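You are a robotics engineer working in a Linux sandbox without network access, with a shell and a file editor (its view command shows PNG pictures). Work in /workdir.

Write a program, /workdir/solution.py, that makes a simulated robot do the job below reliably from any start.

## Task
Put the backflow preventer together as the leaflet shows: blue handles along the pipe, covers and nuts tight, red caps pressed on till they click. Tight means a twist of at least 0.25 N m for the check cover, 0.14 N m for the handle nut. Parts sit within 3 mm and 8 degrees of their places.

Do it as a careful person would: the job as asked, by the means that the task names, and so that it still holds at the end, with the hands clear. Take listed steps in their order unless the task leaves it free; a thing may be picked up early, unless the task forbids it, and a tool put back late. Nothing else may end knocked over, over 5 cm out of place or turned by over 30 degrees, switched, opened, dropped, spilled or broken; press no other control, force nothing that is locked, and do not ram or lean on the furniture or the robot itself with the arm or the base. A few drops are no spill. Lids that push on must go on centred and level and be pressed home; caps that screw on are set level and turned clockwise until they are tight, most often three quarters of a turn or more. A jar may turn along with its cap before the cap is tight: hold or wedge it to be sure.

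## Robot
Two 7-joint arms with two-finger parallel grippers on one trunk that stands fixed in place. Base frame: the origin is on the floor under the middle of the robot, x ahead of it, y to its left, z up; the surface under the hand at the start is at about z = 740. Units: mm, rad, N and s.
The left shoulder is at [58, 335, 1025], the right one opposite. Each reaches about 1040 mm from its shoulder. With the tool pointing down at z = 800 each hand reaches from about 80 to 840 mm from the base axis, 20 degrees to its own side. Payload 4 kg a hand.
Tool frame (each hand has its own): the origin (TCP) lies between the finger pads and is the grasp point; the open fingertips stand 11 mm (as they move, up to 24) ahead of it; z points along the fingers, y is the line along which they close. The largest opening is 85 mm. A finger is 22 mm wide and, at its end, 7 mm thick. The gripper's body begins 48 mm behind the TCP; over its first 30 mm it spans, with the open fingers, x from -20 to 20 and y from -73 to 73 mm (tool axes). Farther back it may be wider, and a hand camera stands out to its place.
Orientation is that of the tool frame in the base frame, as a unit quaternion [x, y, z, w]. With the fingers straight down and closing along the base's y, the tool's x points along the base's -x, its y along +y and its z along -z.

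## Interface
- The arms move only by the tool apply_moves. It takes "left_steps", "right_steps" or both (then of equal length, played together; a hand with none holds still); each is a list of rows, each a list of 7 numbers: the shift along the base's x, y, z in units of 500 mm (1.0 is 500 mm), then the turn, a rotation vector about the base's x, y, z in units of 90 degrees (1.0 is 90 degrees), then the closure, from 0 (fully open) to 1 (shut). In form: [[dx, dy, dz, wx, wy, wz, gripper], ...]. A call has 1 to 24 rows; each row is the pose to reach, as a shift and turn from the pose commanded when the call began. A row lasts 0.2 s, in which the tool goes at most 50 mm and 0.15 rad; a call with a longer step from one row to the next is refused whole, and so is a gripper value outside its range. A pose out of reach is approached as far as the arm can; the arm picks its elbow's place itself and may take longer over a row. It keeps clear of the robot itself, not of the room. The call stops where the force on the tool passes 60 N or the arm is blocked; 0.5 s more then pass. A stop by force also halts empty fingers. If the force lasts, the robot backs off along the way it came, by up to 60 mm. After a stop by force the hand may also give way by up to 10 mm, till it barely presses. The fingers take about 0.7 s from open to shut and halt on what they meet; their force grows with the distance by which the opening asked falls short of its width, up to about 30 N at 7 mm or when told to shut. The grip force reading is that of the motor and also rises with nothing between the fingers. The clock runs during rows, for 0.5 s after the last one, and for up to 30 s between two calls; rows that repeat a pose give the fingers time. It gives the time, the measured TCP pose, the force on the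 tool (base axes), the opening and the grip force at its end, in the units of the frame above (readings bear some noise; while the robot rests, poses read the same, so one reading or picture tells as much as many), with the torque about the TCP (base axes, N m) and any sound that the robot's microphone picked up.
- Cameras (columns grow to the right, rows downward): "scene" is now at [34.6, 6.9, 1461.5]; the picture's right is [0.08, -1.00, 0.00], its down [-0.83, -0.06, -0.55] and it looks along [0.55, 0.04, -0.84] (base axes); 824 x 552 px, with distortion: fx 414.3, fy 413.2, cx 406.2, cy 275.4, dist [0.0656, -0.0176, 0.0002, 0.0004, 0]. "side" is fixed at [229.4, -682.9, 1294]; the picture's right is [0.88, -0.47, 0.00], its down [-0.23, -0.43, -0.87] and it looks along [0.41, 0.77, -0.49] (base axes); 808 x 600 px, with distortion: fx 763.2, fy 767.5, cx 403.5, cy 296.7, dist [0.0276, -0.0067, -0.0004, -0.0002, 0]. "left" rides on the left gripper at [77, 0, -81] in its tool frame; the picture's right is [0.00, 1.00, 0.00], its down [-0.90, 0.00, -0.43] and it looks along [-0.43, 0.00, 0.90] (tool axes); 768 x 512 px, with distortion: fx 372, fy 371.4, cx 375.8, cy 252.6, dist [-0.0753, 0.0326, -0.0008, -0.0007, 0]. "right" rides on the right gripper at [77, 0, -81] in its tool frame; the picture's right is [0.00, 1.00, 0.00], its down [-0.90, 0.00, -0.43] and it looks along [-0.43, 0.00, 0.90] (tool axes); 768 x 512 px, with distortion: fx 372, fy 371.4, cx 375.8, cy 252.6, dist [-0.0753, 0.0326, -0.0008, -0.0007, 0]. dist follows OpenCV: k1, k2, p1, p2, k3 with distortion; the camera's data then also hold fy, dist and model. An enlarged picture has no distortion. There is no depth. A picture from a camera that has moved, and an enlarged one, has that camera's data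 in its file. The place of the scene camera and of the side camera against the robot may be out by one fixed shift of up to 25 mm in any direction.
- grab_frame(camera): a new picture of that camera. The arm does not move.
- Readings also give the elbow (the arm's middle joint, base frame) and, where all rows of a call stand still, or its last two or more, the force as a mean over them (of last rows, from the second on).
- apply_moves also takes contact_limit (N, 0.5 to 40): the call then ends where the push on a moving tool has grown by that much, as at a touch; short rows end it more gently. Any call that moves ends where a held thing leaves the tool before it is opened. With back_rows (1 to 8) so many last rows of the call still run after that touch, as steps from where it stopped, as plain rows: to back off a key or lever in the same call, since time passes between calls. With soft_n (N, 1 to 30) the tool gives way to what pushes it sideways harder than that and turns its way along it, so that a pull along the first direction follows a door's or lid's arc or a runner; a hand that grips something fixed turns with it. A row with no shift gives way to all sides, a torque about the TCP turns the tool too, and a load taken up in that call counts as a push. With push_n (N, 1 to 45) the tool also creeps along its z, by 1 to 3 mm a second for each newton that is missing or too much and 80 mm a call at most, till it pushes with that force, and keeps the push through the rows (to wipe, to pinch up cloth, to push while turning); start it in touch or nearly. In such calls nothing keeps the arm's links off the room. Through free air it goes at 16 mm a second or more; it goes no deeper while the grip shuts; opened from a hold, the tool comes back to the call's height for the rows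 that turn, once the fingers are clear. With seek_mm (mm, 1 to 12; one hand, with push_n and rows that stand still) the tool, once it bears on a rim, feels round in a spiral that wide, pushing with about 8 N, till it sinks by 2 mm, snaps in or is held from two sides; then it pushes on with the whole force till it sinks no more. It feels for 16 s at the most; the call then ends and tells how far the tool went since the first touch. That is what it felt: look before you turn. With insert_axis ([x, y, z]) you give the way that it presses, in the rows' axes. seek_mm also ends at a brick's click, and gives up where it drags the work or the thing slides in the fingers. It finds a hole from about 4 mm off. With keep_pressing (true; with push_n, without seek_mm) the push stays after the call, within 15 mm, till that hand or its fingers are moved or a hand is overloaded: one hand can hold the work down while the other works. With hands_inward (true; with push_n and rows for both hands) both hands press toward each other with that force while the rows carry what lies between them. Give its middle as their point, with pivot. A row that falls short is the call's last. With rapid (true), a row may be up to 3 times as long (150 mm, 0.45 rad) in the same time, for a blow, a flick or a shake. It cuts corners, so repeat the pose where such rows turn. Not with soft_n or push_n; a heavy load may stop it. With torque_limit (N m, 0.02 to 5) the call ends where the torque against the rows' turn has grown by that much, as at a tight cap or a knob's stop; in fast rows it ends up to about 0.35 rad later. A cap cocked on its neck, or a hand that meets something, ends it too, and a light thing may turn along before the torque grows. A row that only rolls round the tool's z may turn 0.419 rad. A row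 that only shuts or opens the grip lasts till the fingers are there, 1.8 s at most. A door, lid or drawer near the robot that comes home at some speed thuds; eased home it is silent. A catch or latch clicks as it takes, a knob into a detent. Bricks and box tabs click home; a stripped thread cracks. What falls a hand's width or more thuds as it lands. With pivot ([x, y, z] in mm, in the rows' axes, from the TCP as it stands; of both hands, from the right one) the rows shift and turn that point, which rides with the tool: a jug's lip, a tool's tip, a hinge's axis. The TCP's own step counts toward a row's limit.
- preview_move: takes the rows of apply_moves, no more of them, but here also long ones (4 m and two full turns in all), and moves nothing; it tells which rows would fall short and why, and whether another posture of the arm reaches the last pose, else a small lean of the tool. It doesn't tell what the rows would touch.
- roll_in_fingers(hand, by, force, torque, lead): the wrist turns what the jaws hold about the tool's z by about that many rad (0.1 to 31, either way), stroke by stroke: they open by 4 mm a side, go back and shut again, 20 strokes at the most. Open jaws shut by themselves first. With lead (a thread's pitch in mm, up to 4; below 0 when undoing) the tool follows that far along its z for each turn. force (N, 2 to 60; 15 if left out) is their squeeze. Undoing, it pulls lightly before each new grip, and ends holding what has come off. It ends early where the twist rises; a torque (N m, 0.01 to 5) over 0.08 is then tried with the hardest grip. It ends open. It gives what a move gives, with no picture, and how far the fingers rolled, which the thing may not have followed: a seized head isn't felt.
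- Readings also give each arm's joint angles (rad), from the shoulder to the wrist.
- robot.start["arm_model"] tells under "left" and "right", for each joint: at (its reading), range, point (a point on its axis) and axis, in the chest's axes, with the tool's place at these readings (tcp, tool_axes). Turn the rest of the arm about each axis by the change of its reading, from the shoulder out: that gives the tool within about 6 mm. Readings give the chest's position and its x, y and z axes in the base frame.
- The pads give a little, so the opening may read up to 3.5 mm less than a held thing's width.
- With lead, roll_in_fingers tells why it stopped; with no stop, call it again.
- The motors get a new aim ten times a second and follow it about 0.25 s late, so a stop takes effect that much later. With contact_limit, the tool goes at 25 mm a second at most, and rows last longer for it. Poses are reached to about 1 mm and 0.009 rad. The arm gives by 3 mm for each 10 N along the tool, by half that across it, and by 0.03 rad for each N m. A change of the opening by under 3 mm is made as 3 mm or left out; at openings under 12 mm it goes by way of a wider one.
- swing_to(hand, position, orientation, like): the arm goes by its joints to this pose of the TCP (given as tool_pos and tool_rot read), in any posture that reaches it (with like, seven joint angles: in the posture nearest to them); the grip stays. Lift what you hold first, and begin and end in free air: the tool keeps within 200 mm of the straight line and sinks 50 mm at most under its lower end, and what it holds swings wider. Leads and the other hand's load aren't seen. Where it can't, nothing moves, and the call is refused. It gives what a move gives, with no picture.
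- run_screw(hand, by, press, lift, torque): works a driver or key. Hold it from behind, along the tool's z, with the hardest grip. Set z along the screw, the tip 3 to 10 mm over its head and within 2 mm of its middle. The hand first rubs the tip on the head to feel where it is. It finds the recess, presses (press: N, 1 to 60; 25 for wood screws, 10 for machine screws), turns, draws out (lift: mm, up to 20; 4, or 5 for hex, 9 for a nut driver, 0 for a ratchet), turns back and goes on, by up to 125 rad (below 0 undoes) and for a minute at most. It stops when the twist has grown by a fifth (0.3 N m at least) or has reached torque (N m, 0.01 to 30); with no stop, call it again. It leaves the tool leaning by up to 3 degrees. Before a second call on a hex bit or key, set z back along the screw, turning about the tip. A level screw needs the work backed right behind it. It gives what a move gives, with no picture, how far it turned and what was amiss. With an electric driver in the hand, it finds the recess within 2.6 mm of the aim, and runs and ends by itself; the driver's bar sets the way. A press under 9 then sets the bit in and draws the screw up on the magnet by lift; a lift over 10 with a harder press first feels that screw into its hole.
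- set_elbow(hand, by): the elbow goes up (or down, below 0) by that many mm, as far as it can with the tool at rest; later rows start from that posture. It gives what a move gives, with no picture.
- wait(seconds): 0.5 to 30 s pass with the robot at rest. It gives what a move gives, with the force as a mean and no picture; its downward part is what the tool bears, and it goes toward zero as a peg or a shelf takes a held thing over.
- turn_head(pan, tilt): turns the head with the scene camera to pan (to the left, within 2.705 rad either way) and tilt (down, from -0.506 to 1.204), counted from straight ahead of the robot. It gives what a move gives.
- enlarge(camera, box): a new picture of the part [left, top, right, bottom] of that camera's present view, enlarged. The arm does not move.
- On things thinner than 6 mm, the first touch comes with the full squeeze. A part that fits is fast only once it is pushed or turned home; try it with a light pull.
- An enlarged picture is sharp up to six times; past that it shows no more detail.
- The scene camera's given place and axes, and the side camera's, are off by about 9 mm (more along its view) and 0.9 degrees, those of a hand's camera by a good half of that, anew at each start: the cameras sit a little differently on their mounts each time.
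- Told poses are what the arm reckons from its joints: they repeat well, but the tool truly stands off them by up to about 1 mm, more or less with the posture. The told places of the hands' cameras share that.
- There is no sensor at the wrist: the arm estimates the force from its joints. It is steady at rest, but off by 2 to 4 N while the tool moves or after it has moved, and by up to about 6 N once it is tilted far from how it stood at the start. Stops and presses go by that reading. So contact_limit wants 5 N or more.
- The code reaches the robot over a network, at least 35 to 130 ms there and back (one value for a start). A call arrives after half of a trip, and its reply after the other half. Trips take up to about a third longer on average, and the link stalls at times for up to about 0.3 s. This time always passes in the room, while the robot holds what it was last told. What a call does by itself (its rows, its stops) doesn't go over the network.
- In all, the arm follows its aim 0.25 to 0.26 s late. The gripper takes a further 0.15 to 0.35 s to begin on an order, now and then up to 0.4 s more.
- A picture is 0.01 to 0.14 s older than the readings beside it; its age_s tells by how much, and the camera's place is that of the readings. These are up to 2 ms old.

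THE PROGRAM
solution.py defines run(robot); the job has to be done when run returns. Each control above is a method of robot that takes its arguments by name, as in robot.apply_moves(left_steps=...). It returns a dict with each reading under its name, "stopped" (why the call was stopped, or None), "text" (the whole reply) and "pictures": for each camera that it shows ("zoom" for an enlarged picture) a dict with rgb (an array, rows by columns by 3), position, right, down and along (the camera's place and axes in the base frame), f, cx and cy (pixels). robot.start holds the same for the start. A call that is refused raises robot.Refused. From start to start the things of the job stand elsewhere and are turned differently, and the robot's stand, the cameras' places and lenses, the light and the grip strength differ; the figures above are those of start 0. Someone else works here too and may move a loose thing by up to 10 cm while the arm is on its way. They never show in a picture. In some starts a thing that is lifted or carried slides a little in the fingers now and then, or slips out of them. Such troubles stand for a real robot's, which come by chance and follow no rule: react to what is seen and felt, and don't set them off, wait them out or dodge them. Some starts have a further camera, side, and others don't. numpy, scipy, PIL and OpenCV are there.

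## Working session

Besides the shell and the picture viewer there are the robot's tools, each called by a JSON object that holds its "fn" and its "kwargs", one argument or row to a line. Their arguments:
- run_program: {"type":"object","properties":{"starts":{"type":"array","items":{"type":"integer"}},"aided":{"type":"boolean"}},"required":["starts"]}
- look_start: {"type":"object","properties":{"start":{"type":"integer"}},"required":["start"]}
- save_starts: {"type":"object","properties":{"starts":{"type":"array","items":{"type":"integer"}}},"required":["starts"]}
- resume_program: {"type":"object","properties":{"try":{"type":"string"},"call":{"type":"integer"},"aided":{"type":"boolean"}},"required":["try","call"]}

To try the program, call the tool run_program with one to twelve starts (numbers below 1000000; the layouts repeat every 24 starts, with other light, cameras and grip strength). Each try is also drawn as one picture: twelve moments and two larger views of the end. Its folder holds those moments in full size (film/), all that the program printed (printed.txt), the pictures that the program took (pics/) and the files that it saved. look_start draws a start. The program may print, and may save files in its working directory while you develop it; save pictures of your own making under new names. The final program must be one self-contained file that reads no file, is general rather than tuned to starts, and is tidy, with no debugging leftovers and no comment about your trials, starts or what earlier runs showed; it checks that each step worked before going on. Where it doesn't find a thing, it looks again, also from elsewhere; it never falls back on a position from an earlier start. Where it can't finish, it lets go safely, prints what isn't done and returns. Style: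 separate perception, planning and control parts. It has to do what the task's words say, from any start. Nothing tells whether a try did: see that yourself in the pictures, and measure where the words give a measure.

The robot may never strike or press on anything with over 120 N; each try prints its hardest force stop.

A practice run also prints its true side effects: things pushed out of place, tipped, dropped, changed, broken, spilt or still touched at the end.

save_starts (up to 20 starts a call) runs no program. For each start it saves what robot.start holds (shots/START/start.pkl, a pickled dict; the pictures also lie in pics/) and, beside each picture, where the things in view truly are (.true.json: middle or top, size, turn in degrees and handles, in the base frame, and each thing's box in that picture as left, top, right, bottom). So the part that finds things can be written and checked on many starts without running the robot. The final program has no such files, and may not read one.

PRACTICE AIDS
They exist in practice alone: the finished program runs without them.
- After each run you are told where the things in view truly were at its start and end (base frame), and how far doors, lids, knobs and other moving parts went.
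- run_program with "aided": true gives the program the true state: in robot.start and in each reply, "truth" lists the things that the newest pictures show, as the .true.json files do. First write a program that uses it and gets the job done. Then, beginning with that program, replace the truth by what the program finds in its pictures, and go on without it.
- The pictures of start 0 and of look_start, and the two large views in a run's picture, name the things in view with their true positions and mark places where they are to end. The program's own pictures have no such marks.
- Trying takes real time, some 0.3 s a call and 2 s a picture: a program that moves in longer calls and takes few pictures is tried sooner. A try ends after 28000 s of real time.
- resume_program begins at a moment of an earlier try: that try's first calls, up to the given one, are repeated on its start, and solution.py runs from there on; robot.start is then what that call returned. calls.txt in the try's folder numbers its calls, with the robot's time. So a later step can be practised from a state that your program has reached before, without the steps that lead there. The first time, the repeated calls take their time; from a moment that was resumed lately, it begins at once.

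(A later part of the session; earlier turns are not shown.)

```bash
cd /workdir && cat src/30_vision.py src/34_measure.py
```

```text
# ======================================================================================
# Perception: pictures, and fitting shapes to their edges
# ======================================================================================

CAMERA_PITCH = np.radians(25.5)
CAMERA_MOUNT = pose((77, 0, -81), turn(-CAMERA_PITCH * Y) @ turn(np.pi / 2 * UP))
STANCE_ERROR = 0.35
GLINT = 0.6 * UP                    # from the middle of a wire to the light on it


def tints(rgb):
    """For each pixel the logarithms of red over green, of blue over green, and of the brightness."""
    red, green, blue = cv2.split(cv2.log(cv2.GaussianBlur(np.float32(rgb), (0, 0), 0.8) + 6))
    return red - green, blue - green, (red + green + blue) / 3


def table_tint(rgb):
    """The commonest green in a picture, which tells the camera's colour cast."""
    samples, tint = np.dstack(tints(rgb)[:2])[::4, ::4].reshape(-1, 2), np.array([-0.15, -0.17])
    for width in (0.12, 0.1, 0.07, 0.05, 0.04, 0.04):
        tint = np.average(samples, 0, np.exp(-0.5 * ((samples - tint) ** 2).sum(1) / width ** 2) + 1e-12)
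    return tint


def likeness(name, red, blue, light):
    """How much each pixel has the colour of this thing, from its tints against the table's."""
    if name == "table":
        return rise(np.hypot(red - 0.02, blue + 0.015), 0.13, 0.08)
    if name == "wood":
        return rise(red - 0.3 * blue, 0.1, 0.15) * rise(red, 0.62, 0.52) * rise(blue, 0.06, 0.0)
    if name == "plate":
        return rise(np.hypot(red - 0.04, blue - 0.22), 0.15, 0.09) * rise(light, 0.1, -0.1)
    if name == "cap":
        return rise(red + 0.8 * blue, 0.45, 0.75)
    if name == "handle":
        return rise(blue - red, 0.3, 0.55)
    if name == "poppet":
        return rise(-blue - 1.6 * red, -0.15, 0.1) * rise(-blue, 0.25, 0.45)
    if name == "cover":
        return rise(red - blue, 0.7, 0.95) * rise(-blue - 1.6 * red, 0.05, -0.15) * rise(red + 0.8 * blue, 0.5, 0.3)
    grey = rise(blue + 0.75 * red, 0.0, 0.18) * rise(red, 0.04, 0.1) * rise(red, 0.55, 0.4)
    if name == "gasket":
        return grey * rise(light, -0.3, -0.6)
    if name == "seat":
        return grey * rise(blue, -0.15, -0.05) * rise(light, -0.7, -0.3)
    return grey * rise(blue, -0.3, -0.05)


class View:
    """A hand camera's picture without distortion, and where it was taken from."""

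    def __init__(self, picture, tool, mount, tint, opening):
        self.focal = np.array([picture["f"], picture.get("fy", picture["f"])], float)
        self.centre = np.array([picture["cx"], picture["cy"]], float)
        self.rgb = np.asarray(picture["rgb"])
        if picture.get("dist") is not None:
            matrix = np.array([[self.focal[0], 0, self.centre[0]], [0, self.focal[1], self.centre[1]], [0, 0, 1]])
            self.rgb = cv2.undistort(self.rgb, matrix, np.array(picture["dist"], float))
        self.size = np.array(self.rgb.shape[1::-1])
        self.tool, self.mount, self.tint, self.fingers = tool, mount, tint, fingers_shape(opening)
        self.layers = []

    @property
    def pose(self):
        return self.tool @ self.mount

    @property
    def eye(self):
        return self.pose[:3, 3]

    @cached_property
    def colours(self):
        """The picture's tints against the table's. Warm colours that are overexposed get their red back."""
        red, blue, light = tints(self.rgb)
        red, blue = red - np.float32(self.tint[0]), blue - np.float32(self.tint[1])
        red[(self.rgb[..., 0] > 250) & (blue < -0.08) & (red < 0.3)] = 0.3
        table = np.hypot(red, blue) < 0.06
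        return red, blue, light - (np.median(light[table]) if table.mean() > 0.05 else np.median(light) - 0.15)

    def clear_of(self, solids=()):
        """1 where the picture shows neither the fingers nor one of these solids, else 0."""
        mask = np.ones(self.rgb.shape[:2], np.uint8)
        for shape, where in [(self.fingers, self.tool), *solids]:
            corners = np.clip(self.project(apply(where, shape.vertices)), -2e4, 2e4).round().astype(np.int32)
            for face in corners[shape.faces[shape.facing(apply(inverse(where), self.eye))]]:
                cv2.fillConvexPoly(mask, face, 0)
        return cv2.erode(mask, np.ones((5, 5)), borderValue=0).astype(np.float32)

    def pixels(self, local):
        return local[..., :2] / np.maximum(local[..., 2:], 1.0) * self.focal + self.centre

    def project(self, points):
        return self.pixels(apply(inverse(self.pose), points))

    def scale(self, point):
        """Pixels for each mm at this point."""
        return self.focal[0] / max(apply(inverse(self.pose), point)[2], 20.0)

    def shows(self, points, hiders=()):
        """Which of the points are in the picture, and neither behind the fingers nor behind these solids."""
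        pixels = self.project(points)
        shown = (pixels > 4).all(1) & (pixels < self.size - 5).all(1)
        for shape, where in [(self.fingers, self.tool), *hiders]:
            shown &= ~shape.hides(apply(inverse(where), self.eye), apply(inverse(where), points))
        return shown

    def layer(self, depth):
        """The smoothed picture, halved so many times."""
        while len(self.layers) <= depth:
            self.layers.append(cv2.pyrDown(self.layers[-1]) if self.layers
                               else cv2.GaussianBlur(self.rgb.astype(np.float32), (0, 0), 0.8))
        return self.layers[depth]

    def glints(self, point):
        """How much brighter and redder each pixel is than its surroundings, on the scale of a wire at this point."""
        red, _, light = self.colours
        image = np.float32(light + 4 * np.minimum(red, 0.2))
        fine, coarse = (cv2.GaussianBlur(image, (0, 0), width * self.scale(point)) for width in (0.4, 1.4))
        return np.tanh((fine - coarse) / 0.15) * self.clear_of()

    def edges_across(self, pixels, normals, reach):
        """The strongest edges that cross short lines: their offsets in pixels, weights and pixel size."""
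        depth = int(np.clip(np.ceil(np.log2(reach / 9)), 0, 3))
        steps = np.arange(-np.ceil(reach / 2 ** depth) - 2, np.ceil(reach / 2 ** depth) + 3)
        line = pixels[:, None] / 2 ** depth + steps[:, None] * normals[:, None]
        profile = 0
        for aside in (-2, 0, 2):
            where = (line + aside * normals[:, None, ::-1] * (1, -1)).astype(np.float32)
            profile += cv2.remap(self.layer(depth), where, None, cv2.INTER_LINEAR, borderMode=cv2.BORDER_REPLICATE) / 3
        slope = np.linalg.norm(profile[:, 2:] - profile[:, :-2], axis=2) / 2
        a, b, c = slope[:, :-2], slope[:, 1:-1], slope[:, 2:]
        strength = np.where((b > a) & (b >= c), b, 0)
        offset = steps[2:-2] + np.clip(0.5 * (a - c) / np.minimum(a - 2 * b + c, -1e-6), -0.5, 0.5)
        best = np.argsort(-strength, 1)[:, :4]
        strength = np.take_along_axis(strength, best, 1) ** 2
        return np.take_along_axis(offset, best, 1) * 2 ** depth, strength / (strength + 30), 2 ** depth


def play_about(lever, axes, shifts, turns):
    """Rows of shift and turn for a pose that may slide along these axes, and turn round them with this lever."""
    return np.array([np.r_[size * axis, 0, 0, 0] for size, axis in zip(shifts, axes)]
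                    + [size * np.r_[np.cross(axis, lever), axis] for size, axis in zip(turns, axes)])


@dataclass
class Fit:
    pose: np.ndarray
    match: float = 0.0              # the share of the outline that lies on edges in the pictures
    outline: float = 0.0            # how many points of outline were looked at
    mount_error: tuple = (0.0,) * 6


def edge_evidence(shape, where, view, camera, reach, hiders):
    """For points on the shape's outline: how its shift and turn, and the camera's, move each across
    its edge, and the picture's edges near it. All are in pixels of the layer that was searched."""
    eye, scale = camera[:3, 3], view.scale(where[:3, 3])
    spacing = max(5.0, 0.6 * reach * scale) / view.focal[0]
    local, along = shape.on_edges(*shape.outline(apply(inverse(where), eye), spacing))
    points, along = apply(where, local), along @ where[:3, :3].T
    keep = view.shows(points, hiders)
    if keep.sum() < 4:
        return None
    points, seen, along = points[keep], apply(inverse(camera), points[keep]), along[keep] @ camera[:3, :3]
    pixels = view.pixels(seen)
    normals = unit(view.pixels(seen + 0.01 * along) - pixels)[:, ::-1] * (1, -1)
    offsets, weights, size = view.edges_across(pixels, normals, max(reach * scale, 3.0))
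    pull = np.c_[normals * view.focal, -(normals * (pixels - view.centre)).sum(1)] / seen[:, 2:] / size
    outer = pull @ camera[:3, :3].T
    return (np.c_[outer, np.cross(points - where[:3, 3], outer)], -np.c_[pull, np.cross(seen, pull)],
            offsets / size, weights)


def fit_shape(shape, guess, views, doubt, reaches, hiders=(), stance=STANCE_ERROR, mount_doubt=None):
    """Moves the shape till its edges lie on the pictures' edges.

    doubt is how far the guess may be out (six standard deviations, or their covariance); reaches are the
    distances at which edges are sought, pass by pass. The tool may stand off each told pose by stance.
    With mount_doubt, the camera's seat on the hand is fitted too."""
    stations = [tuple(view.tool[:3, 3]) for view in views]
    slots = [12 + 3 * list(dict.fromkeys(stations)).index(station) for station in stations]
    spread = np.full(max(slots) + 3, max(stance, 1e-6))
    spread[6:12] = 1e-6 if mount_doubt is None else mount_doubt
    prior = np.diag(spread ** -2.0)
    prior[:6, :6] = np.linalg.inv(doubt if np.ndim(doubt) == 2 else np.diag(np.square(doubt)))
    state, match = np.zeros(len(spread)), 0.0
    for reach in reaches:
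        rows = []
        for view, slot in zip(views, slots):
            camera = shifted(view.pose, state[slot:slot + 3]) @ nudged(np.eye(4), state[6:12])
            evidence = edge_evidence(shape, nudged(guess, state[:6]), view, camera, reach, hiders)
            if evidence:
                slope = np.zeros((len(evidence[0]), len(state)))
                slope[:, :6], slope[:, 6:12], slope[:, slot:slot + 3] = *evidence[:2], -evidence[0][:, :3]
                rows.append((slope, *evidence[2:]))
        if not rows:
            return Fit(guess)
        slope, offsets, weights = map(np.concatenate, zip(*rows))
        step = np.zeros(len(state))
        for width in np.geomspace(max(np.abs(offsets).max() / 2, 1.0), 1.0, 7):
            share = weights * np.exp(-0.5 * ((offsets - (slope @ step)[:, None]) / width) ** 2)
            total = share.sum(1)
            trust = total / (total + 0.15) / (2 * width) ** 2
            step = np.linalg.solve(slope.T @ (slope * trust[:, None]) + prior,
                                   slope.T @ (trust * (share * offsets).sum(1) / (total + 1e-9)) - prior @ state)
        state, match = state + step, float(share.max(1).mean())
    return Fit(nudged(guess, state[:6]), match, len(offsets), state[6:12])


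def spring_pose(middle, axis, like):
    """The spring's pose with this middle and axis that is turned least from another."""
    return pose(middle, swing(like[:3, 2], axis) @ like[:3, :3]) @ pose(-SPRING.middle)


def fit_wire(guess, views, moves):
    """Moves the spring till its wire runs along the pictures' glints; the shiny wire shows no true outline.

    The rows of moves are the shifts and turns by which the guess may be out. The best of many random poses
    are kept and scattered anew, ever less widely."""
    chance, wire, middle = np.random.default_rng(0), wire_points(np.linspace(-4, 4, 75)), apply(guess, SPRING.middle)
    glints, best = [view.glints(middle) for view in views], np.zeros((1, len(moves) + 2))
    for scatter in np.r_[1, np.geomspace(0.4, 0.02, 13)]:
        states = best[chance.integers(len(best), size=3000)]
        states += scatter * chance.normal(size=states.shape) * chance.random((len(states), 1)) ** 0.5
        steps, spin, screw = states[:, 2:] @ moves, 3 * states[:, :1], 2 * states[:, 1:2]
        rots = Rotation.from_rotvec(steps[:, 3:]).as_matrix() @ guess[:3, :3]
        origins = guess[:3, 3] + steps[:, :3] + rots[:, :, 2] * (SPRING.middle[2] + screw * 4.95 / (2 * np.pi))
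        rots = rots @ Rotation.from_rotvec((spin + screw) * UP).as_matrix()
        points = wire @ rots.transpose(0, 2, 1) + origins[:, None] + GLINT
        scores = np.mean([cv2.remap(image, np.float32(view.project(points)), None, cv2.INTER_LINEAR).mean(1)
                          for view, image in zip(views, glints)], 0)
        order = np.argsort(0.008 * np.square(states[:, 1:]).sum(1) - scores)
        best = states[order[:150]]
    return Fit(spring_pose(origins[order[0]], rots[order[0], :, 2], guess), 1.25 * float(scores[order[0]]))


# ======================================================================================
# Perception: measuring things from close by
# ======================================================================================

MOUNT_DOUBT = [4, 4, 8, 0.01, 0.01, 0.01]


def fit_mount(views, body, hiders=()):
    """From wide and enlarged views in turn: the body's fit and the camera's seat on the hand."""
    for these, doubt, reaches in ((views[::2], [15, 15, 2, 0.003, 0.003, 0.1], [20, 14, 9, 5, 3, 2]),
                                  (views, [5, 5, 2, 0.002, 0.002, 0.1], [4, 2, 1, 0.6, 0.4])):
        fit = fit_shape(BODY, body, these, doubt, reaches, hiders, mount_doubt=MOUNT_DOUBT)
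        body, mount = fit.pose, views[0].mount @ nudged(np.eye(4), np.array(fit.mount_error))
        for view in views:
            view.mount = mount
    return fit, mount


def refit_wire(spring, views, shift):
    """The spring fitted by its wire: from where it is thought to be, and if that fails from lying level there."""
    def fit_from(guess):
        lever = -guess[:3, :3] @ SPRING.middle
        return fit_wire(guess, views, play_about(lever, np.eye(3), [2.5 * shift] * 3, [0.17 * shift] * 3))

    fit, axis = fit_from(spring.pose), spring.pose[:3, 2]
    middle = spring.middle - UP * min(abs(axis[2]) * SPRING.middle[2], spring.middle[2] - TABLE - 7.7)
    for by in np.radians([0, 30, -30, 60, -60, 90]) if shift > 1 else ():
        if fit.match < 0.45 or (by == 0 and 0.1 < abs(axis[2]) < 0.95):
            lying = spring_pose(middle, level(heading(axis) + by), spring.pose)
            fit = max(fit, fit_from(lying), key=lambda fit: fit.match)
    middle, axis = apply(fit.pose, SPRING.middle), fit.pose[:3, 2]
    axis = UP * np.sign(axis[2]) if length(axis[:2]) < 0.04 else axis
    return Part(SPRING, spring_pose(middle, axis, spring.pose), fit.match)


def refit_outline(part, views, hiders, shift):
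    """The part fitted by its outline. One that stands straight is kept so; one close to a surface is put on it."""
    lean, reaches = 0.05 if part.tilt > 0.02 else 1e-3, [2, 1, 0.6, 0.4]
    fit = fit_shape(part.kind.shape, part.pose, views, [shift, shift, shift, lean, lean, 0.05], reaches, hiders)
    found = Part(part.kind, fit.pose, fit.match)
    for surface, above in ((TABLE, 3), (BOARD, 2)):
        if surface - 5 < found.foot < surface + above:
            fit = fit_shape(part.kind.shape, shifted(found.pose, (surface - found.foot) * UP), views,
                            [shift, shift, 0.01, lean / 5, lean / 5, 0.05], reaches, hiders)
            return Part(part.kind, fit.pose, fit.match)
    return found


def refit(part, views, hiders=(), shift=1.5):
    """The part fitted anew, from a pose that is out by about this shift."""
    found = refit_outline(part, views, hiders, shift)
    if part.kind is not SPRING:
        return found
    by_wire = refit_wire(part, views, shift)
    return found if np.sin(found.tilt) < 0.02 and found.match > by_wire.match else by_wire


def find_near(kind, views, near, hiders):
    """The part that close-ups show near a point. It must stand out by its colour as well as fit their edges."""
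    part = refit(recognise(kind, views, near, 13, hiders), views, hiders)
    part.match *= rise(standing_out(part, views), 0.02, 0.14)
    return part


def convincing(part):
    """Whether a fit is good enough to act on."""
    return part.match > (0.5 if part.kind is NUT else 0.36)


def refit_body(body, views, hiders):
    """The body fitted to views from one place: from where it was, and if that fits badly from round there too."""
    best = fit_shape(BODY, body, views, [2, 2, 1, 0.002, 0.002, 0.01],
                     [2, 1, 0.6, 0.4] if len(views) > 1 else [5, 3, 1.5, 0.8], hiders, stance=0)
    for shift in (0 * X, X, -X, Y, -Y):
        if best.match < 0.5:
            rough = fit_shape(BODY, shifted(body, 6 * shift), views[:1], [6, 6, 0.5, 0.002, 0.002, 0.04],
                              [10, 6, 3, 1.5], hiders, stance=0)
            fit = fit_shape(BODY, rough.pose, views, [2, 2, 1, 0.002, 0.002, 0.01], [2, 1, 0.6, 0.4], hiders, stance=0)
            best = max(best, fit, key=lambda fit: fit.match)
    return best


def fit_load(load, hold, view, play=1.0):
    """A held part's pose in the tool's frame. The pads centre it; it may have slid or pivoted between them."""
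    guess = view.tool @ load.pose
    lever = guess[:3, 3] - apply(view.tool, (fingertip(hold.width) - 4) * UP)
    shifts, turns = ((1.5,) * 3, (0.06,) * 3) if hold is WALL_PINCH else ((play, 0.3, play), (0.01, 0.03 * play, 0.02))
    moves = play_about(lever, view.tool[:3, :3].T, shifts, turns)
    if load.kind is SPRING:
        fit = fit_wire(guess, [view], moves)
    else:
        fit = fit_shape(load.kind.shape, guess, [view], moves.T @ moves, np.geomspace(2.5 * play, 0.3, 5), stance=0)
    return Part(load.kind, inverse(view.tool) @ fit.pose, fit.match)


def colour_share(part, views, hiders):
    """How much of the part's surface in sight has the colour that it should have."""
    samples = []
    for view in views:
        points = apply(part.pose, part.kind.shape.surface(apply(inverse(part.pose), view.eye), 400))
        columns, rows = np.int32(view.project(points[view.shows(points, hiders)])).T
        samples += list(likeness(part.kind.name, *(tint[rows, columns] for tint in view.colours)))
    return float(np.sum(samples)) / max(len(samples), 10)


def fit_at_place(kind, where, views, hiders):
    """The best fit of a part that should be at about this pose, turned anyhow if it is screwed on.
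    The edges of an empty place may fit too, so the match counts only with the right colour."""
    spins = np.radians([0, 15, 30, 45] if kind.tight else [0])
    fit = max((fit_shape(kind.shape, where @ pose(rot=turn(spin * UP)), views, [0.6, 0.6, 2.5, 0.03, 0.03, 0.12],
                         [2.5, 1.5, 0.8, 0.4], hiders) for spin in spins), key=lambda fit: fit.match)
    share, enough = colour_share(Part(kind, fit.pose), views, hiders), 0.4 if kind in (GASKET, COVER, NUT) else 0.18
    return Part(kind, fit.pose, fit.match * rise(share, enough / 2, enough))


def offsets(part, body, place):
    """How far a part is off its place: sideways, upward, and in angle."""
    local = Part(part.kind, inverse(body) @ part.pose)
    local = local.flipped() if part.kind.two_way and local.tilt > np.pi / 2 else local
    askew = abs(wrap(heading(local.pose[:3, 0]), np.pi)) if part.kind is HANDLE else 0
    return length(local.middle[:2] - place), local.pose[2, 3] - part.kind.home, max(local.tilt, askew)


def blocks(part, body, place):
    """Whether a part is in the way at one of its places."""
    return length(part.middle - apply(body, (*place, part.kind.entry))) < 36


def sits_home(part, body, place):
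    aside, above, angle = offsets(part, body, place)
    return convincing(part) and aside < 2.5 and abs(above) < (4 if part.kind is SPRING else 2.8) and angle < 0.125


def is_started(part, body, place):
    """Whether a part sits so that pressing or turning will bring it home."""
    aside, above, angle = offsets(part, body, place)
    if part.kind is GASKET:
        return aside < 13 and above < 22 and angle < 0.8
    return (part.kind is CAP or part.kind.tight) and aside < 3 and above < 11 and angle < 0.17
```

```bash
cd /workdir && cat src/40_arm.py src/42_plan.py
```

```text
# ======================================================================================
# Planning: what an arm can reach, and by which way
# ======================================================================================

DOWN = np.diag([-1.0, 1.0, -1.0])
TRUNK = 260.0                       # a wrist keeps this far from the robot's middle


def tool_rot(yaw, lean=(0, 0, 0)):
    """The tool turned by yaw from its resting orientation, then leant by a horizontal rotation vector."""
    return turn(lean) @ turn(yaw * UP) @ DOWN


def yaw_and_lean(rot):
    lean = rotvec_of(swing(-UP, rot[:, 2])) if rot[2, 2] > -1 + 1e-10 else np.zeros(3)
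    return heading((turn(-lean) @ rot @ DOWN)[:, 0]), lean


def righted(tool, most):
    """The tool's pose with no more than this lean."""
    yaw, lean = yaw_and_lean(tool[:3, :3])
    return pose(tool[:3, 3], tool_rot(yaw, unit(lean) * min(length(lean), most)))


def between(start, goal, step, turn_step, laps=0):
    """Poses along the straight line from start to goal, which turn the short way round and so many laps more."""
    (yaw0, lean0), (yaw1, lean1) = yaw_and_lean(start[:3, :3]), yaw_and_lean(goal[:3, :3])
    shift, by = goal[:3, 3] - start[:3, 3], wrap(yaw1 - yaw0) + 2 * np.pi * laps
    count = int(np.ceil(max(length(shift) / step, np.hypot(by, length(lean1 - lean0)) / turn_step, 1)))
    return [pose(start[:3, 3] + shift * t, tool_rot(yaw0 + by * t, lean0 + (lean1 - lean0) * t))
            for t in np.arange(1, count + 1) / count]


class Reach:
    """A shoulder-elbow-wrist model of one arm, with the elbow up."""

    def __init__(self, model, chest):
        point = np.array(model["point"])
        self.shoulder = point[1] + chest
        self.upper, self.fore = length(point[3] - point[1]), length(point[5] - point[3])
        self.hand = length(model["tcp"] - point[5])
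        self.roll_sign = -np.sign(np.dot(model["axis"][6], np.array(model["tool_axes"])[2]))
        self.bend_limit = model["range"][5][1]
        self.missed = []

    def wrist(self, tool):
        return tool[:3, 3] - self.hand * tool[:3, 2]

    def azimuth(self, point):
        return heading(point - self.shoulder)

    def elbow(self, tool):
        line = self.wrist(tool) - self.shoulder
        span, along = length(line), unit(line)
        near = min((span ** 2 + self.upper ** 2 - self.fore ** 2) / (2 * span), self.upper)
        return self.shoulder + near * along + np.sqrt(self.upper ** 2 - near ** 2) * unit(UP - along[2] * along)

    def ring(self, tool):
        """The wrist's level distance from the shoulder, and the least and most that it may be at that height."""
        line = self.wrist(tool) - self.shoulder
        least = max(280 ** 2 - line[2] ** 2, self.fore ** 2 - (self.upper - line[2]) ** 2, 150 ** 2) ** 0.5
        return length(line[:2]), least, max((self.upper + self.fore - 12) ** 2 - line[2] ** 2, 0) ** 0.5

    def spare(self, tool):
        """How far, in mm, the pose is from being out of reach; below zero if it is."""
        out, least, most = self.ring(tool)
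        bend = angle_between(self.wrist(tool) - self.elbow(tool), tool[:3, 2])
        return min(most - out, out - least, (self.bend_limit - 0.08 - bend) * 200, length(self.wrist(tool)[:2]) - TRUNK)

    def strain(self, *tools):
        """A cost for working in these poses. It grows near the arm's limits, the sooner the more the tool leans,
        with a wrist bent backward, and near poses that the arm has failed to reach."""
        spare = min(self.spare(tool) for tool in tools)
        twist = abs(self.twist(tools[0])) if spare > 0 else np.inf
        if twist > 2.9:
            return np.inf
        return (0.3 * max(25 - spare, 0) + 0.5 * twist + 14 * max(twist - 2.4 + 1.2 * (1 + tools[0][2, 2]), 0)
                + 40 * max(-0.1 - np.dot(*self.hinge(tools[0])), 0)
                + sum(40 for other in self.missed if apart(other, tools[0]) < 80))

    def pulled_in(self, tool):
        """The nearest pose at this height that the arm reaches with ease."""
        out, least, most = self.ring(tool)
        return shifted(tool, (np.clip(out, least + 20, most - 6) - out) * level(self.azimuth(self.wrist(tool))))

    def hinge(self, tool):
        """The wrist's axis of bending, as long as the sine of the bend; and that axis with the hand hanging down."""
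        return (np.cross(tool[:3, 2], unit(self.wrist(tool) - self.elbow(tool))),
                np.cross(level(self.azimuth(self.wrist(tool))), UP))

    def twist(self, tool):
        """The last joint's angle: zero with the camera on the far side, growing with yaw."""
        hinge, across = self.hinge(tool)
        hinge = hinge * np.sign(hinge @ across) + 0.1 * across
        return -float(np.arctan2(hinge @ tool[:3, 0], hinge @ tool[:3, 1]))

    def laps(self, start, goal, twist):
        """The whole turns to add to the short way from start to goal, for the last joint to stay in its range."""
        twist += wrap(self.twist(start) - twist)
        twist += (wrap(yaw_and_lean(goal[:3, :3])[0] - yaw_and_lean(start[:3, :3])[0])
                  - wrap(self.azimuth(self.wrist(goal)) - self.azimuth(self.wrist(start))))
        return round((self.twist(goal) - twist) / (2 * np.pi))


# ======================================================================================
# Planning: routes, viewpoints, grips, and where to set a part down
# ======================================================================================

def box_points(low, high, step):
    """Points on the faces of a box."""
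    points = np.array(list(itertools.product(*(np.linspace(a, b, int(np.ceil((b - a) / step)) + 1)
                                               for a, b in zip(low, high)))))
    return points[((points == low) | (points == high)).any(1)]


@lru_cache(None)
def finger_points(opening):
    gap, tip = opening / 2, fingertip(opening)
    finger = np.vstack([box_points((-11, gap, tip - 14), (11, gap + 7.5, tip), 4),
                        box_points((-11, gap, tip - 44), (11, gap + 15, tip - 14), 8),
                        box_points((-18, gap, -48), (18, min(gap + 38, 73), tip - 44), 12)])
    return np.vstack([finger, finger * (1, -1, 1)])


HAND_POINTS = np.vstack([box_points(low, high, 16) for low, high in (
    ((-20, -73, -78), (20, 73, -48)), ((-40, -45, -160), (45, 45, -78)), ((45, -22, -120), (105, 22, -68)),
    ((-45, -47, -190), (78, 47, -158)), ((-45, -45, -340), (45, 45, -190)))])


class Terrain:
    """A map of heights, which tells how far points stay above it."""

    def __init__(self, heights, solids=()):
        self.heights = heights.copy()
        for shape, where in solids:
            stamp(self.heights, shape, where)
        self.widened = lru_cache(None)(lambda by: cv2.dilate(self.heights, disc(by)))

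    def gap(self, where, points, aside=0):
        points = apply(where, points)
        return float((points[:, 2] - self.widened(aside)[cells(points)]).min())


class Scene:
    """What is known of the table: the ground, the body, the parts on it, and the loose ones."""

    def __init__(self):
        self.ground, self.body = None, None
        self.fitted = {}            # (kind, place): the part's pose in the body's frame
        self.loose, self.dismissed, self.pegs = [], [], []

    def assembly(self, without=None):
        return [(BODY, self.body)] + [(key[0].shape, self.body @ where)
                                      for key, where in self.fitted.items() if key != without]

    def terrain(self, without=None):
        if self.ground is None:
            return Terrain(np.full(MAP_SHAPE, TALL - 30, np.float32))
        pegs = [peg for peg in self.pegs
                if not (without and on_peg(without) and length(peg[1][:3, 3] - without.middle) < 8)]
        loose = [part.solid for part in self.loose if part is not without]
        return Terrain(self.ground.heights, self.assembly() + pegs + loose)

    def free_places(self, kind):
        return [place for place in kind.places if (kind, place) not in self.fitted]

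    def parts(self, kind):
        return [part for part in self.loose if part.kind is kind]


def route(reach, terrain, points, start, goal, twist):
    """Poses from start to goal, like a string pulled taut over what these points of the tool would touch."""
    way = [start, *map(reach.pulled_in, between(start, goal, 17, 0.06, reach.laps(start, goal, twist))[:-1]), goal]
    for _ in range(2):
        heights = np.array([min(p[2, 3] + max(25 - terrain.gap(p, points, 12), 0), TALL + 70) for p in way])
        for _ in range(len(way) ** 2):
            heights[1:-1] = np.maximum(heights[1:-1], (heights[:-2] + heights[2:]) / 2)
        way = [reach.pulled_in(shifted(p, (z - p[2, 3]) * UP)) if z > p[2, 3] + 1 else p for p, z in zip(way, heights)]
    way = way[:-1:2] + way[-1:]
    return way[way[0] is start:] + ([] if way[-1] is goal else [way[-1], goal])


def viewpoint(target, azimuth, elevation, distance):
    """The tool's pose from which the camera sees the target a little above the middle of its picture."""
    rot = turn(azimuth * UP) @ turn((np.pi / 2 - CAMERA_PITCH - elevation) * Y) @ DOWN
    return pose(target - rot @ apply(CAMERA_MOUNT, distance * unit(np.array([0, -0.1, 1]))), rot)


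def viewpoints(reach, terrain, target, count, twist, used=()):
    """So many poses to look at the target from, unlike each other and unlike the views used so far."""
    options = []
    for azimuth, elevation, distance in itertools.product(range(0, 360, 20), (40, 52, 64.5, 77), (190, 250, 320)):
        tool = viewpoint(target, np.radians(azimuth), np.radians(elevation), distance)
        strain = reach.strain(tool)
        if strain < np.inf and terrain.gap(tool, np.vstack([HAND_POINTS, finger_points(60)]), 12) > 20:
            sight = apply(tool, CAMERA_MOUNT[:3, 3]) - target
            hidden = terrain.gap(pose(target), np.outer(np.linspace(0.2, 1, 25), sight)) < 0
            options.append((strain / 6 + distance / 80 + ((elevation - 60) / 25) ** 2 + 3 * hidden
                            + 0.15 * abs(reach.twist(tool) - twist), unit(sight), tool))
    sights, chosen = [unit(view.eye - target) for view in used], []
    for _ in range(count if options else 0):
        _, sight, tool = min(options, key=lambda option: option[0] + sum(
            4 * np.exp(-(angle_between(option[1], other) / 0.5) ** 2) for other in sights))
        sights.append(sight)
        chosen.append(tool)
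    chosen.sort(key=reach.twist)
    return chosen[::-1] if chosen and 2 * twist > reach.twist(chosen[0]) + reach.twist(chosen[-1]) else chosen


def survey_poses(side, round_number):
    """Poses high over one side of the table. Each round looks from other places."""
    shift = np.array([(0, 0), (-25, 70), (20, -60)][round_number % 3])
    rows = (230, 500) if side == "left" else (-30, -310)
    stops = [(420, 5), (560, 20), (720, 28)]
    return [pose((*(shift + (x, y)).clip((410, -400), (720, 520)), 1010), tool_rot(np.pi, -np.radians(lean) * Y))
            for y, order in zip(rows, (1, -1)) for x, lean in stops[::order]]


def parking_pose(side):
    return pose((400, 470 if side == "left" else -450, 1000), tool_rot(np.pi))


# ---- Bringing the body within reach

def reach_margin(reaches, body):
    """How well the body's places can be reached from above: each by some hand, and each pair by one hand each."""
    spare = {place: [reach.spare(pose(apply(body, (*place, 150)), DOWN)) for reach in reaches]
             for place in COCKS + CHAMBERS + STEMS}
    shared = min(max(min(spare[a][0], spare[b][1]), min(spare[a][1], spare[b][0])) for a, b in (CHAMBERS, STEMS))
    return 3 * min(min(map(max, spare.values())), 25) + min(shared, 25)


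def plan_slide(reaches, scene):
    """The shift of the body over bare table that best brings it within reach."""
    footprint = np.zeros(MAP_SHAPE, np.float32)
    stamp(footprint, block((-174, -74, 0), (174, 74, 1)), scene.body)
    room = depth_in(closed(scene.ground.bare | (footprint > 0), 2) > 0)
    rim = apply(scene.body, box_points((-160, -60, 0), (160, 60, 1), 8))
    best = (reach_margin(reaches, scene.body) + 35, np.zeros(3))
    for shift in itertools.product(range(-280, 41, 10), range(-200, 201, 10), [0.0]):
        shift = np.array(shift)
        gaps = room[cells(rim + np.linspace(0, 1, 20)[:, None, None] * shift)].min(1)
        if gaps.min() >= min(gaps[0], 10) - 1:
            score = reach_margin(reaches, shifted(scene.body, shift)) + min(gaps[-1], 30) / 2 - 0.15 * length(shift)
            best = max(best, (score, shift), key=lambda pair: pair[0])
    return best[1]


def slide_grip(reach, body, shift):
    """The cost and the tool's pose for dragging the body with a finger in each chamber."""
    middle, options = apply(body, (0, 0, 83)), []
    for lean, side in itertools.product((0, 0.1, 0.2), (1, -1)):
        tool = pose(middle, tool_rot(heading(body[:3, 0]) + side * np.pi / 2,
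                                     lean * level(reach.azimuth(middle) - np.pi / 2)))
        options.append((reach.strain(tool, tool @ pose(-42 * UP), shifted(tool, shift)) + 80 * lean, tool))
    return min(options, key=lambda option: option[0])


# ---- Taking a part to its place

def assign(reaches, scene, kind, baffled):
    """Which loose part of this kind to take next, with which arm, and to which place. One that blocks a place is first.

    baffled lists the arms that have found no way to take a part, each with where that part was."""
    def effort(part, place, reach):
        at_part = reach.spare(pose(part.middle + 70 * UP, DOWN))
        at_place = reach.spare(pose(apply(scene.body, (*place, kind.entry + 56)), DOWN))
        return (max(20 - at_part, 0) * (0.3 if at_part > -130 else 3) + 0.3 * max(25 - at_place, 0)
                + 60 * (at_place < 0) + 0.01 * length(part.middle - reach.shoulder)
                + sum(150 for arm, point in baffled if arm is reach and length(point - part.middle) < 15)
                - 1000 * blocks(part, scene.body, place))

    def best_arm(part, place):
        return min((effort(part, place, reach), arm) for arm, reach in enumerate(reaches))

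    parts = scene.parts(kind)
    pairs = min((list(zip(parts, places)) for places in itertools.permutations(scene.free_places(kind))),
                key=lambda pairs: sum(best_arm(*pair)[0] for pair in pairs))
    part, place = min(pairs, key=lambda pair: best_arm(*pair))
    return part, best_arm(part, place)[1], place


@dataclass(eq=False)
class Grip:
    """A way to take a part. Grips of one family differ only by a turn about the part's axis."""
    part: Part
    hold: Hold
    tool: np.ndarray                # in the part's frame
    opening: float
    family: tuple
    cost: float

    @property
    def pose(self):
        return self.part.pose @ self.tool

    @property
    def approach(self):
        """The pose from which the fingers come straight down on the part."""
        nearest = apply(inverse(self.tool), self.part.kind.shape.vertices)[:, 2].min()
        ahead = 18 if self.hold is WALL_PINCH else fingertip(self.opening) - nearest + 8
        return self.pose @ pose(-ahead * UP)


def aspects(part):
    """The part's equivalent poses that are worth planning with; a round one gets a level y axis."""
    both = [part, part.flipped()] if part.kind.two_way else [part]
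    for aspect in both:
        if len(both) == 1 or aspect.tilt < np.radians(110):
            spin = 0 if part.kind.spin or aspect.tilt < 0.01 else heading(aspect.pose[2, :3])
            yield Part(part.kind, aspect.pose @ pose(rot=turn(spin * UP)), part.match)


def on_peg(part):
    return part.kind in (GASKET, NUT) and BOARD + 4 < part.foot < BOARD + 20 and np.sin(part.tilt) < 0.1


def pad_grips(part):
    """Grips with the part between the pads."""
    for hold in part.kind.holds:
        tip = fingertip(hold.width)
        pad = np.array(list(itertools.product((-11, 11), [0], (tip, tip - 38))))
        for line, pitch in itertools.product(hold.lines, range(-180, 180, 10)):
            rot = tool_rot(np.radians(line - 90)) @ turn(np.radians(pitch) * Y)
            if (part.pose[:3, :3] @ rot)[2, 2] < -np.cos(np.radians(47)):
                for (rank, height), depth in itertools.product(enumerate(hold.heights), (7, 5, 3.5, 2)):
                    tool = pose(height * UP + (depth - tip) * rot[:, 2], rot)
                    if apply(tool, pad)[:, 2].min() > hold.floor:
                        yield Grip(part, hold, tool, hold.width + 10, (id(hold), pitch, height, depth),
                                   3 * rank + 0.8 * (7 - depth) + 0.02 * abs(pitch))


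def wall_grips(part):
    """Grips that pinch a ring's wall from within and without. Over a peg, the hand has to lean outward."""
    for roll, way in itertools.product(np.radians([36] if on_peg(part) else [0, 18]), np.radians(range(0, 360, 15))):
        out = level(way)
        rot = tool_rot(way + np.pi / 2, roll * np.cross(UP, out))
        tip = 13.7 * out + 0.9 * UP + WALL_PINCH.width / 2 * (out * np.cos(roll) - UP * np.sin(roll))
        for side in (0, np.pi):
            yield Grip(part, WALL_PINCH, pose(tip - fingertip(WALL_PINCH.width) * rot[:, 2], rot @ turn(side * UP)),
                       15, (roll, side), -20.0)


def failures(part, tried):
    """How many of the grips that have failed were on this part."""
    return sum(length(old[:3, 3] - part.middle) < 45 for old in tried)


def grips_on(part, tried):
    """All grips on the part. After two failures to pinch a ring's wall, one try goes to its outside."""
    for aspect in aspects(part):
        if part.kind is GASKET and aspect.tilt < 0.8 and failures(part, tried) % 3 < 2:
            yield from wall_grips(aspect)
        yield from pad_grips(aspect)


def rated(reach, terrain, grips, tried=()):
    """Those of the grips that the arm can take, the best first. Those like one that has failed count for less."""
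    possible = []
    for grip in grips:
        tool, fingers = grip.pose, finger_points(grip.opening)
        gap = min(terrain.gap(tool, fingers), terrain.gap(tool, finger_points(grip.hold.width)))
        if gap > -5 and terrain.gap(tool, HAND_POINTS, 6) > 4:
            grip.cost += (reach.strain(tool, grip.approach, shifted(tool, 25 * UP))
                          + 20 * angle_between(tool[:3, 2], -UP) ** 2
                          + 15 * max((-2 if grip.hold is WALL_PINCH else 1.15) - gap, 0)
                          + sum(3 * (terrain.gap(tool, fingers, aside) < min(gap, 0) - 2) for aside in (4, 10))
                          + sum(20 * (abs(old[:3, 1] @ tool[:3, 1]) > 0.9 and old[:3, 2] @ tool[:3, 2] > 0.95)
                                for old in tried if length(old[:3, 3] - tool[:3, 3]) < 40))
            possible.append(grip)
    return sorted((grip for grip in possible if grip.cost < np.inf), key=lambda grip: grip.cost)


@dataclass
class Setting:
    """Where a held part is to be brought, and how far above that it has to be let go."""
    cost: float = np.inf
    target: np.ndarray = None
    drop: float = 0.0
    place: tuple = None             # the place on the body, or None for a spot on the table


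def best_setting(reach, terrain, hold, held, targets, slack, rises):
    """The best of these poses to bring a part to, that is held at this pose in the tool's frame."""
    best, grip = Setting(), inverse(held)
    fingers = np.vstack([finger_points(hold.width), finger_points(hold.width + 8)])
    if hold is WALL_PINCH and angle_between(held[:3, 2], -UP) > 0.4:
        fingers = fingers[np.hypot(*apply(grip, fingers)[:, :2].T) > 21]
    for target in targets:
        tool = target @ grip
        drop = max(0.8 - terrain.gap(tool, fingers), 4 - terrain.gap(tool, HAND_POINTS, 6), 0)
        if drop <= slack + 0.3:
            cost = (reach.strain(tool, *(shifted(tool, by * UP) for by in rises)) + 1.2 * drop
                    + 20 * angle_between(tool[:3, 2], -UP) ** 2)
            if cost < best.cost:
                best = Setting(cost, target, drop)
    return best


def fitting(reach, terrain, body, kind, place, hold, held):
    """How to fit a held part to its place."""
    if angle_between(held[:3, 2], -UP) > hold.pitch:
        return Setting()
    spins = (0, 180) if kind is HANDLE else range(0, 360, 15)
    targets = [body @ pose((*place, kind.rest), turn(np.radians(spin) * UP)) for spin in spins]
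    setting = best_setting(reach, terrain, hold, held, targets, kind.slack, [kind.entry + 6 - kind.rest])
    setting.place = place
    return setting


def free_spots(reaches, arm, scene, terrain, near):
    """The best spots of bare table for this arm to set a part down on, other than where it is, each with its cost."""
    room, spots = depth_in((closed(scene.ground.bare, 2) > 0) & (terrain.heights <= TABLE)), []
    for row, column in np.argwhere(room[::20, ::20] > 35) * 20:
        point = cell_points(row, column, TABLE)
        spare = [reach.spare(pose(point + 90 * UP, DOWN)) for reach in reaches]
        if length(point - near) > 30 and reaches[arm].spare(pose(point + 50 * UP, DOWN)) > 0:
            spots.append((0.2 * max(30 - min(spare), 0) + max(30 - max(spare), 0)
                          + 0.2 * max(80 - room[row, column], 0) + 0.01 * length(point - near), point))
    return sorted(spots, key=lambda spot: spot[0])[:12]


def laying_down(reach, terrain, spots, kind, hold, held, tilt, slack=4):
    """How to set a held part on the table with this tilt, so that it can be taken anew.
    One that is to lie is laid crosswise, where a hand can take it with its camera on either side."""
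    best, line = Setting(), unit(held[1, :3] * (1, 1, 0))
    for rot in [turn(side * tilt * line) for side in ((1, -1) if tilt else (1,))]:
        if (rot @ held[:3, :3].T)[2, 2] > -np.cos(np.radians(76)):
            continue
        lift = -(kind.shape.vertices @ rot[2]).min()
        rots = [turn(np.radians(yaw) * UP) @ rot for yaw in range(0, 360, 30)]
        for cost, point in spots:
            if cost < best.cost:
                targets = [pose(point + lift * UP, rot) for rot in rots if tilt < np.pi / 2 or abs(rot[0, 2]) < 0.45]
                setting = best_setting(reach, terrain, hold, held, targets, slack, [25])
                setting.cost += cost
                best = min(best, setting, key=lambda option: option.cost)
    return best


def plan_transfer(reaches, arm, scene, part, place, tried):
    """The best grip on a part and what to do with it: fit it if may be, else stand it or lay it on the table."""
    reach, terrain = reaches[arm], scene.terrain(without=part)
    grips = rated(reach, terrain, grips_on(part, tried), tried)
    spots = lru_cache(None)(lambda: free_spots(reaches, arm, scene, terrain, part.middle))
    ways = [(0, lambda grip: fitting(reach, terrain, scene.body, part.kind, place, grip.hold, inverse(grip.tool)))]
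    for extra, tilt in ((50, 0), (80, part.kind.safe_tilt), (150, np.pi / 2)):
        ways.append((extra, lambda grip, tilt=tilt: laying_down(reach, terrain, spots(), part.kind, grip.hold,
                                                                inverse(grip.tool), tilt)))
    best = (np.inf, None, None)
    for extra, way in ways:
        settings = {}
        for grip in itertools.takewhile(lambda grip: grip.cost + extra < best[0], grips):
            if grip.family not in settings:
                settings[grip.family] = way(grip)
            if grip.cost + extra + settings[grip.family].cost < best[0]:
                best = (grip.cost + extra + settings[grip.family].cost, grip, way)
    return best[1], best[2] and best[2](best[1])
```

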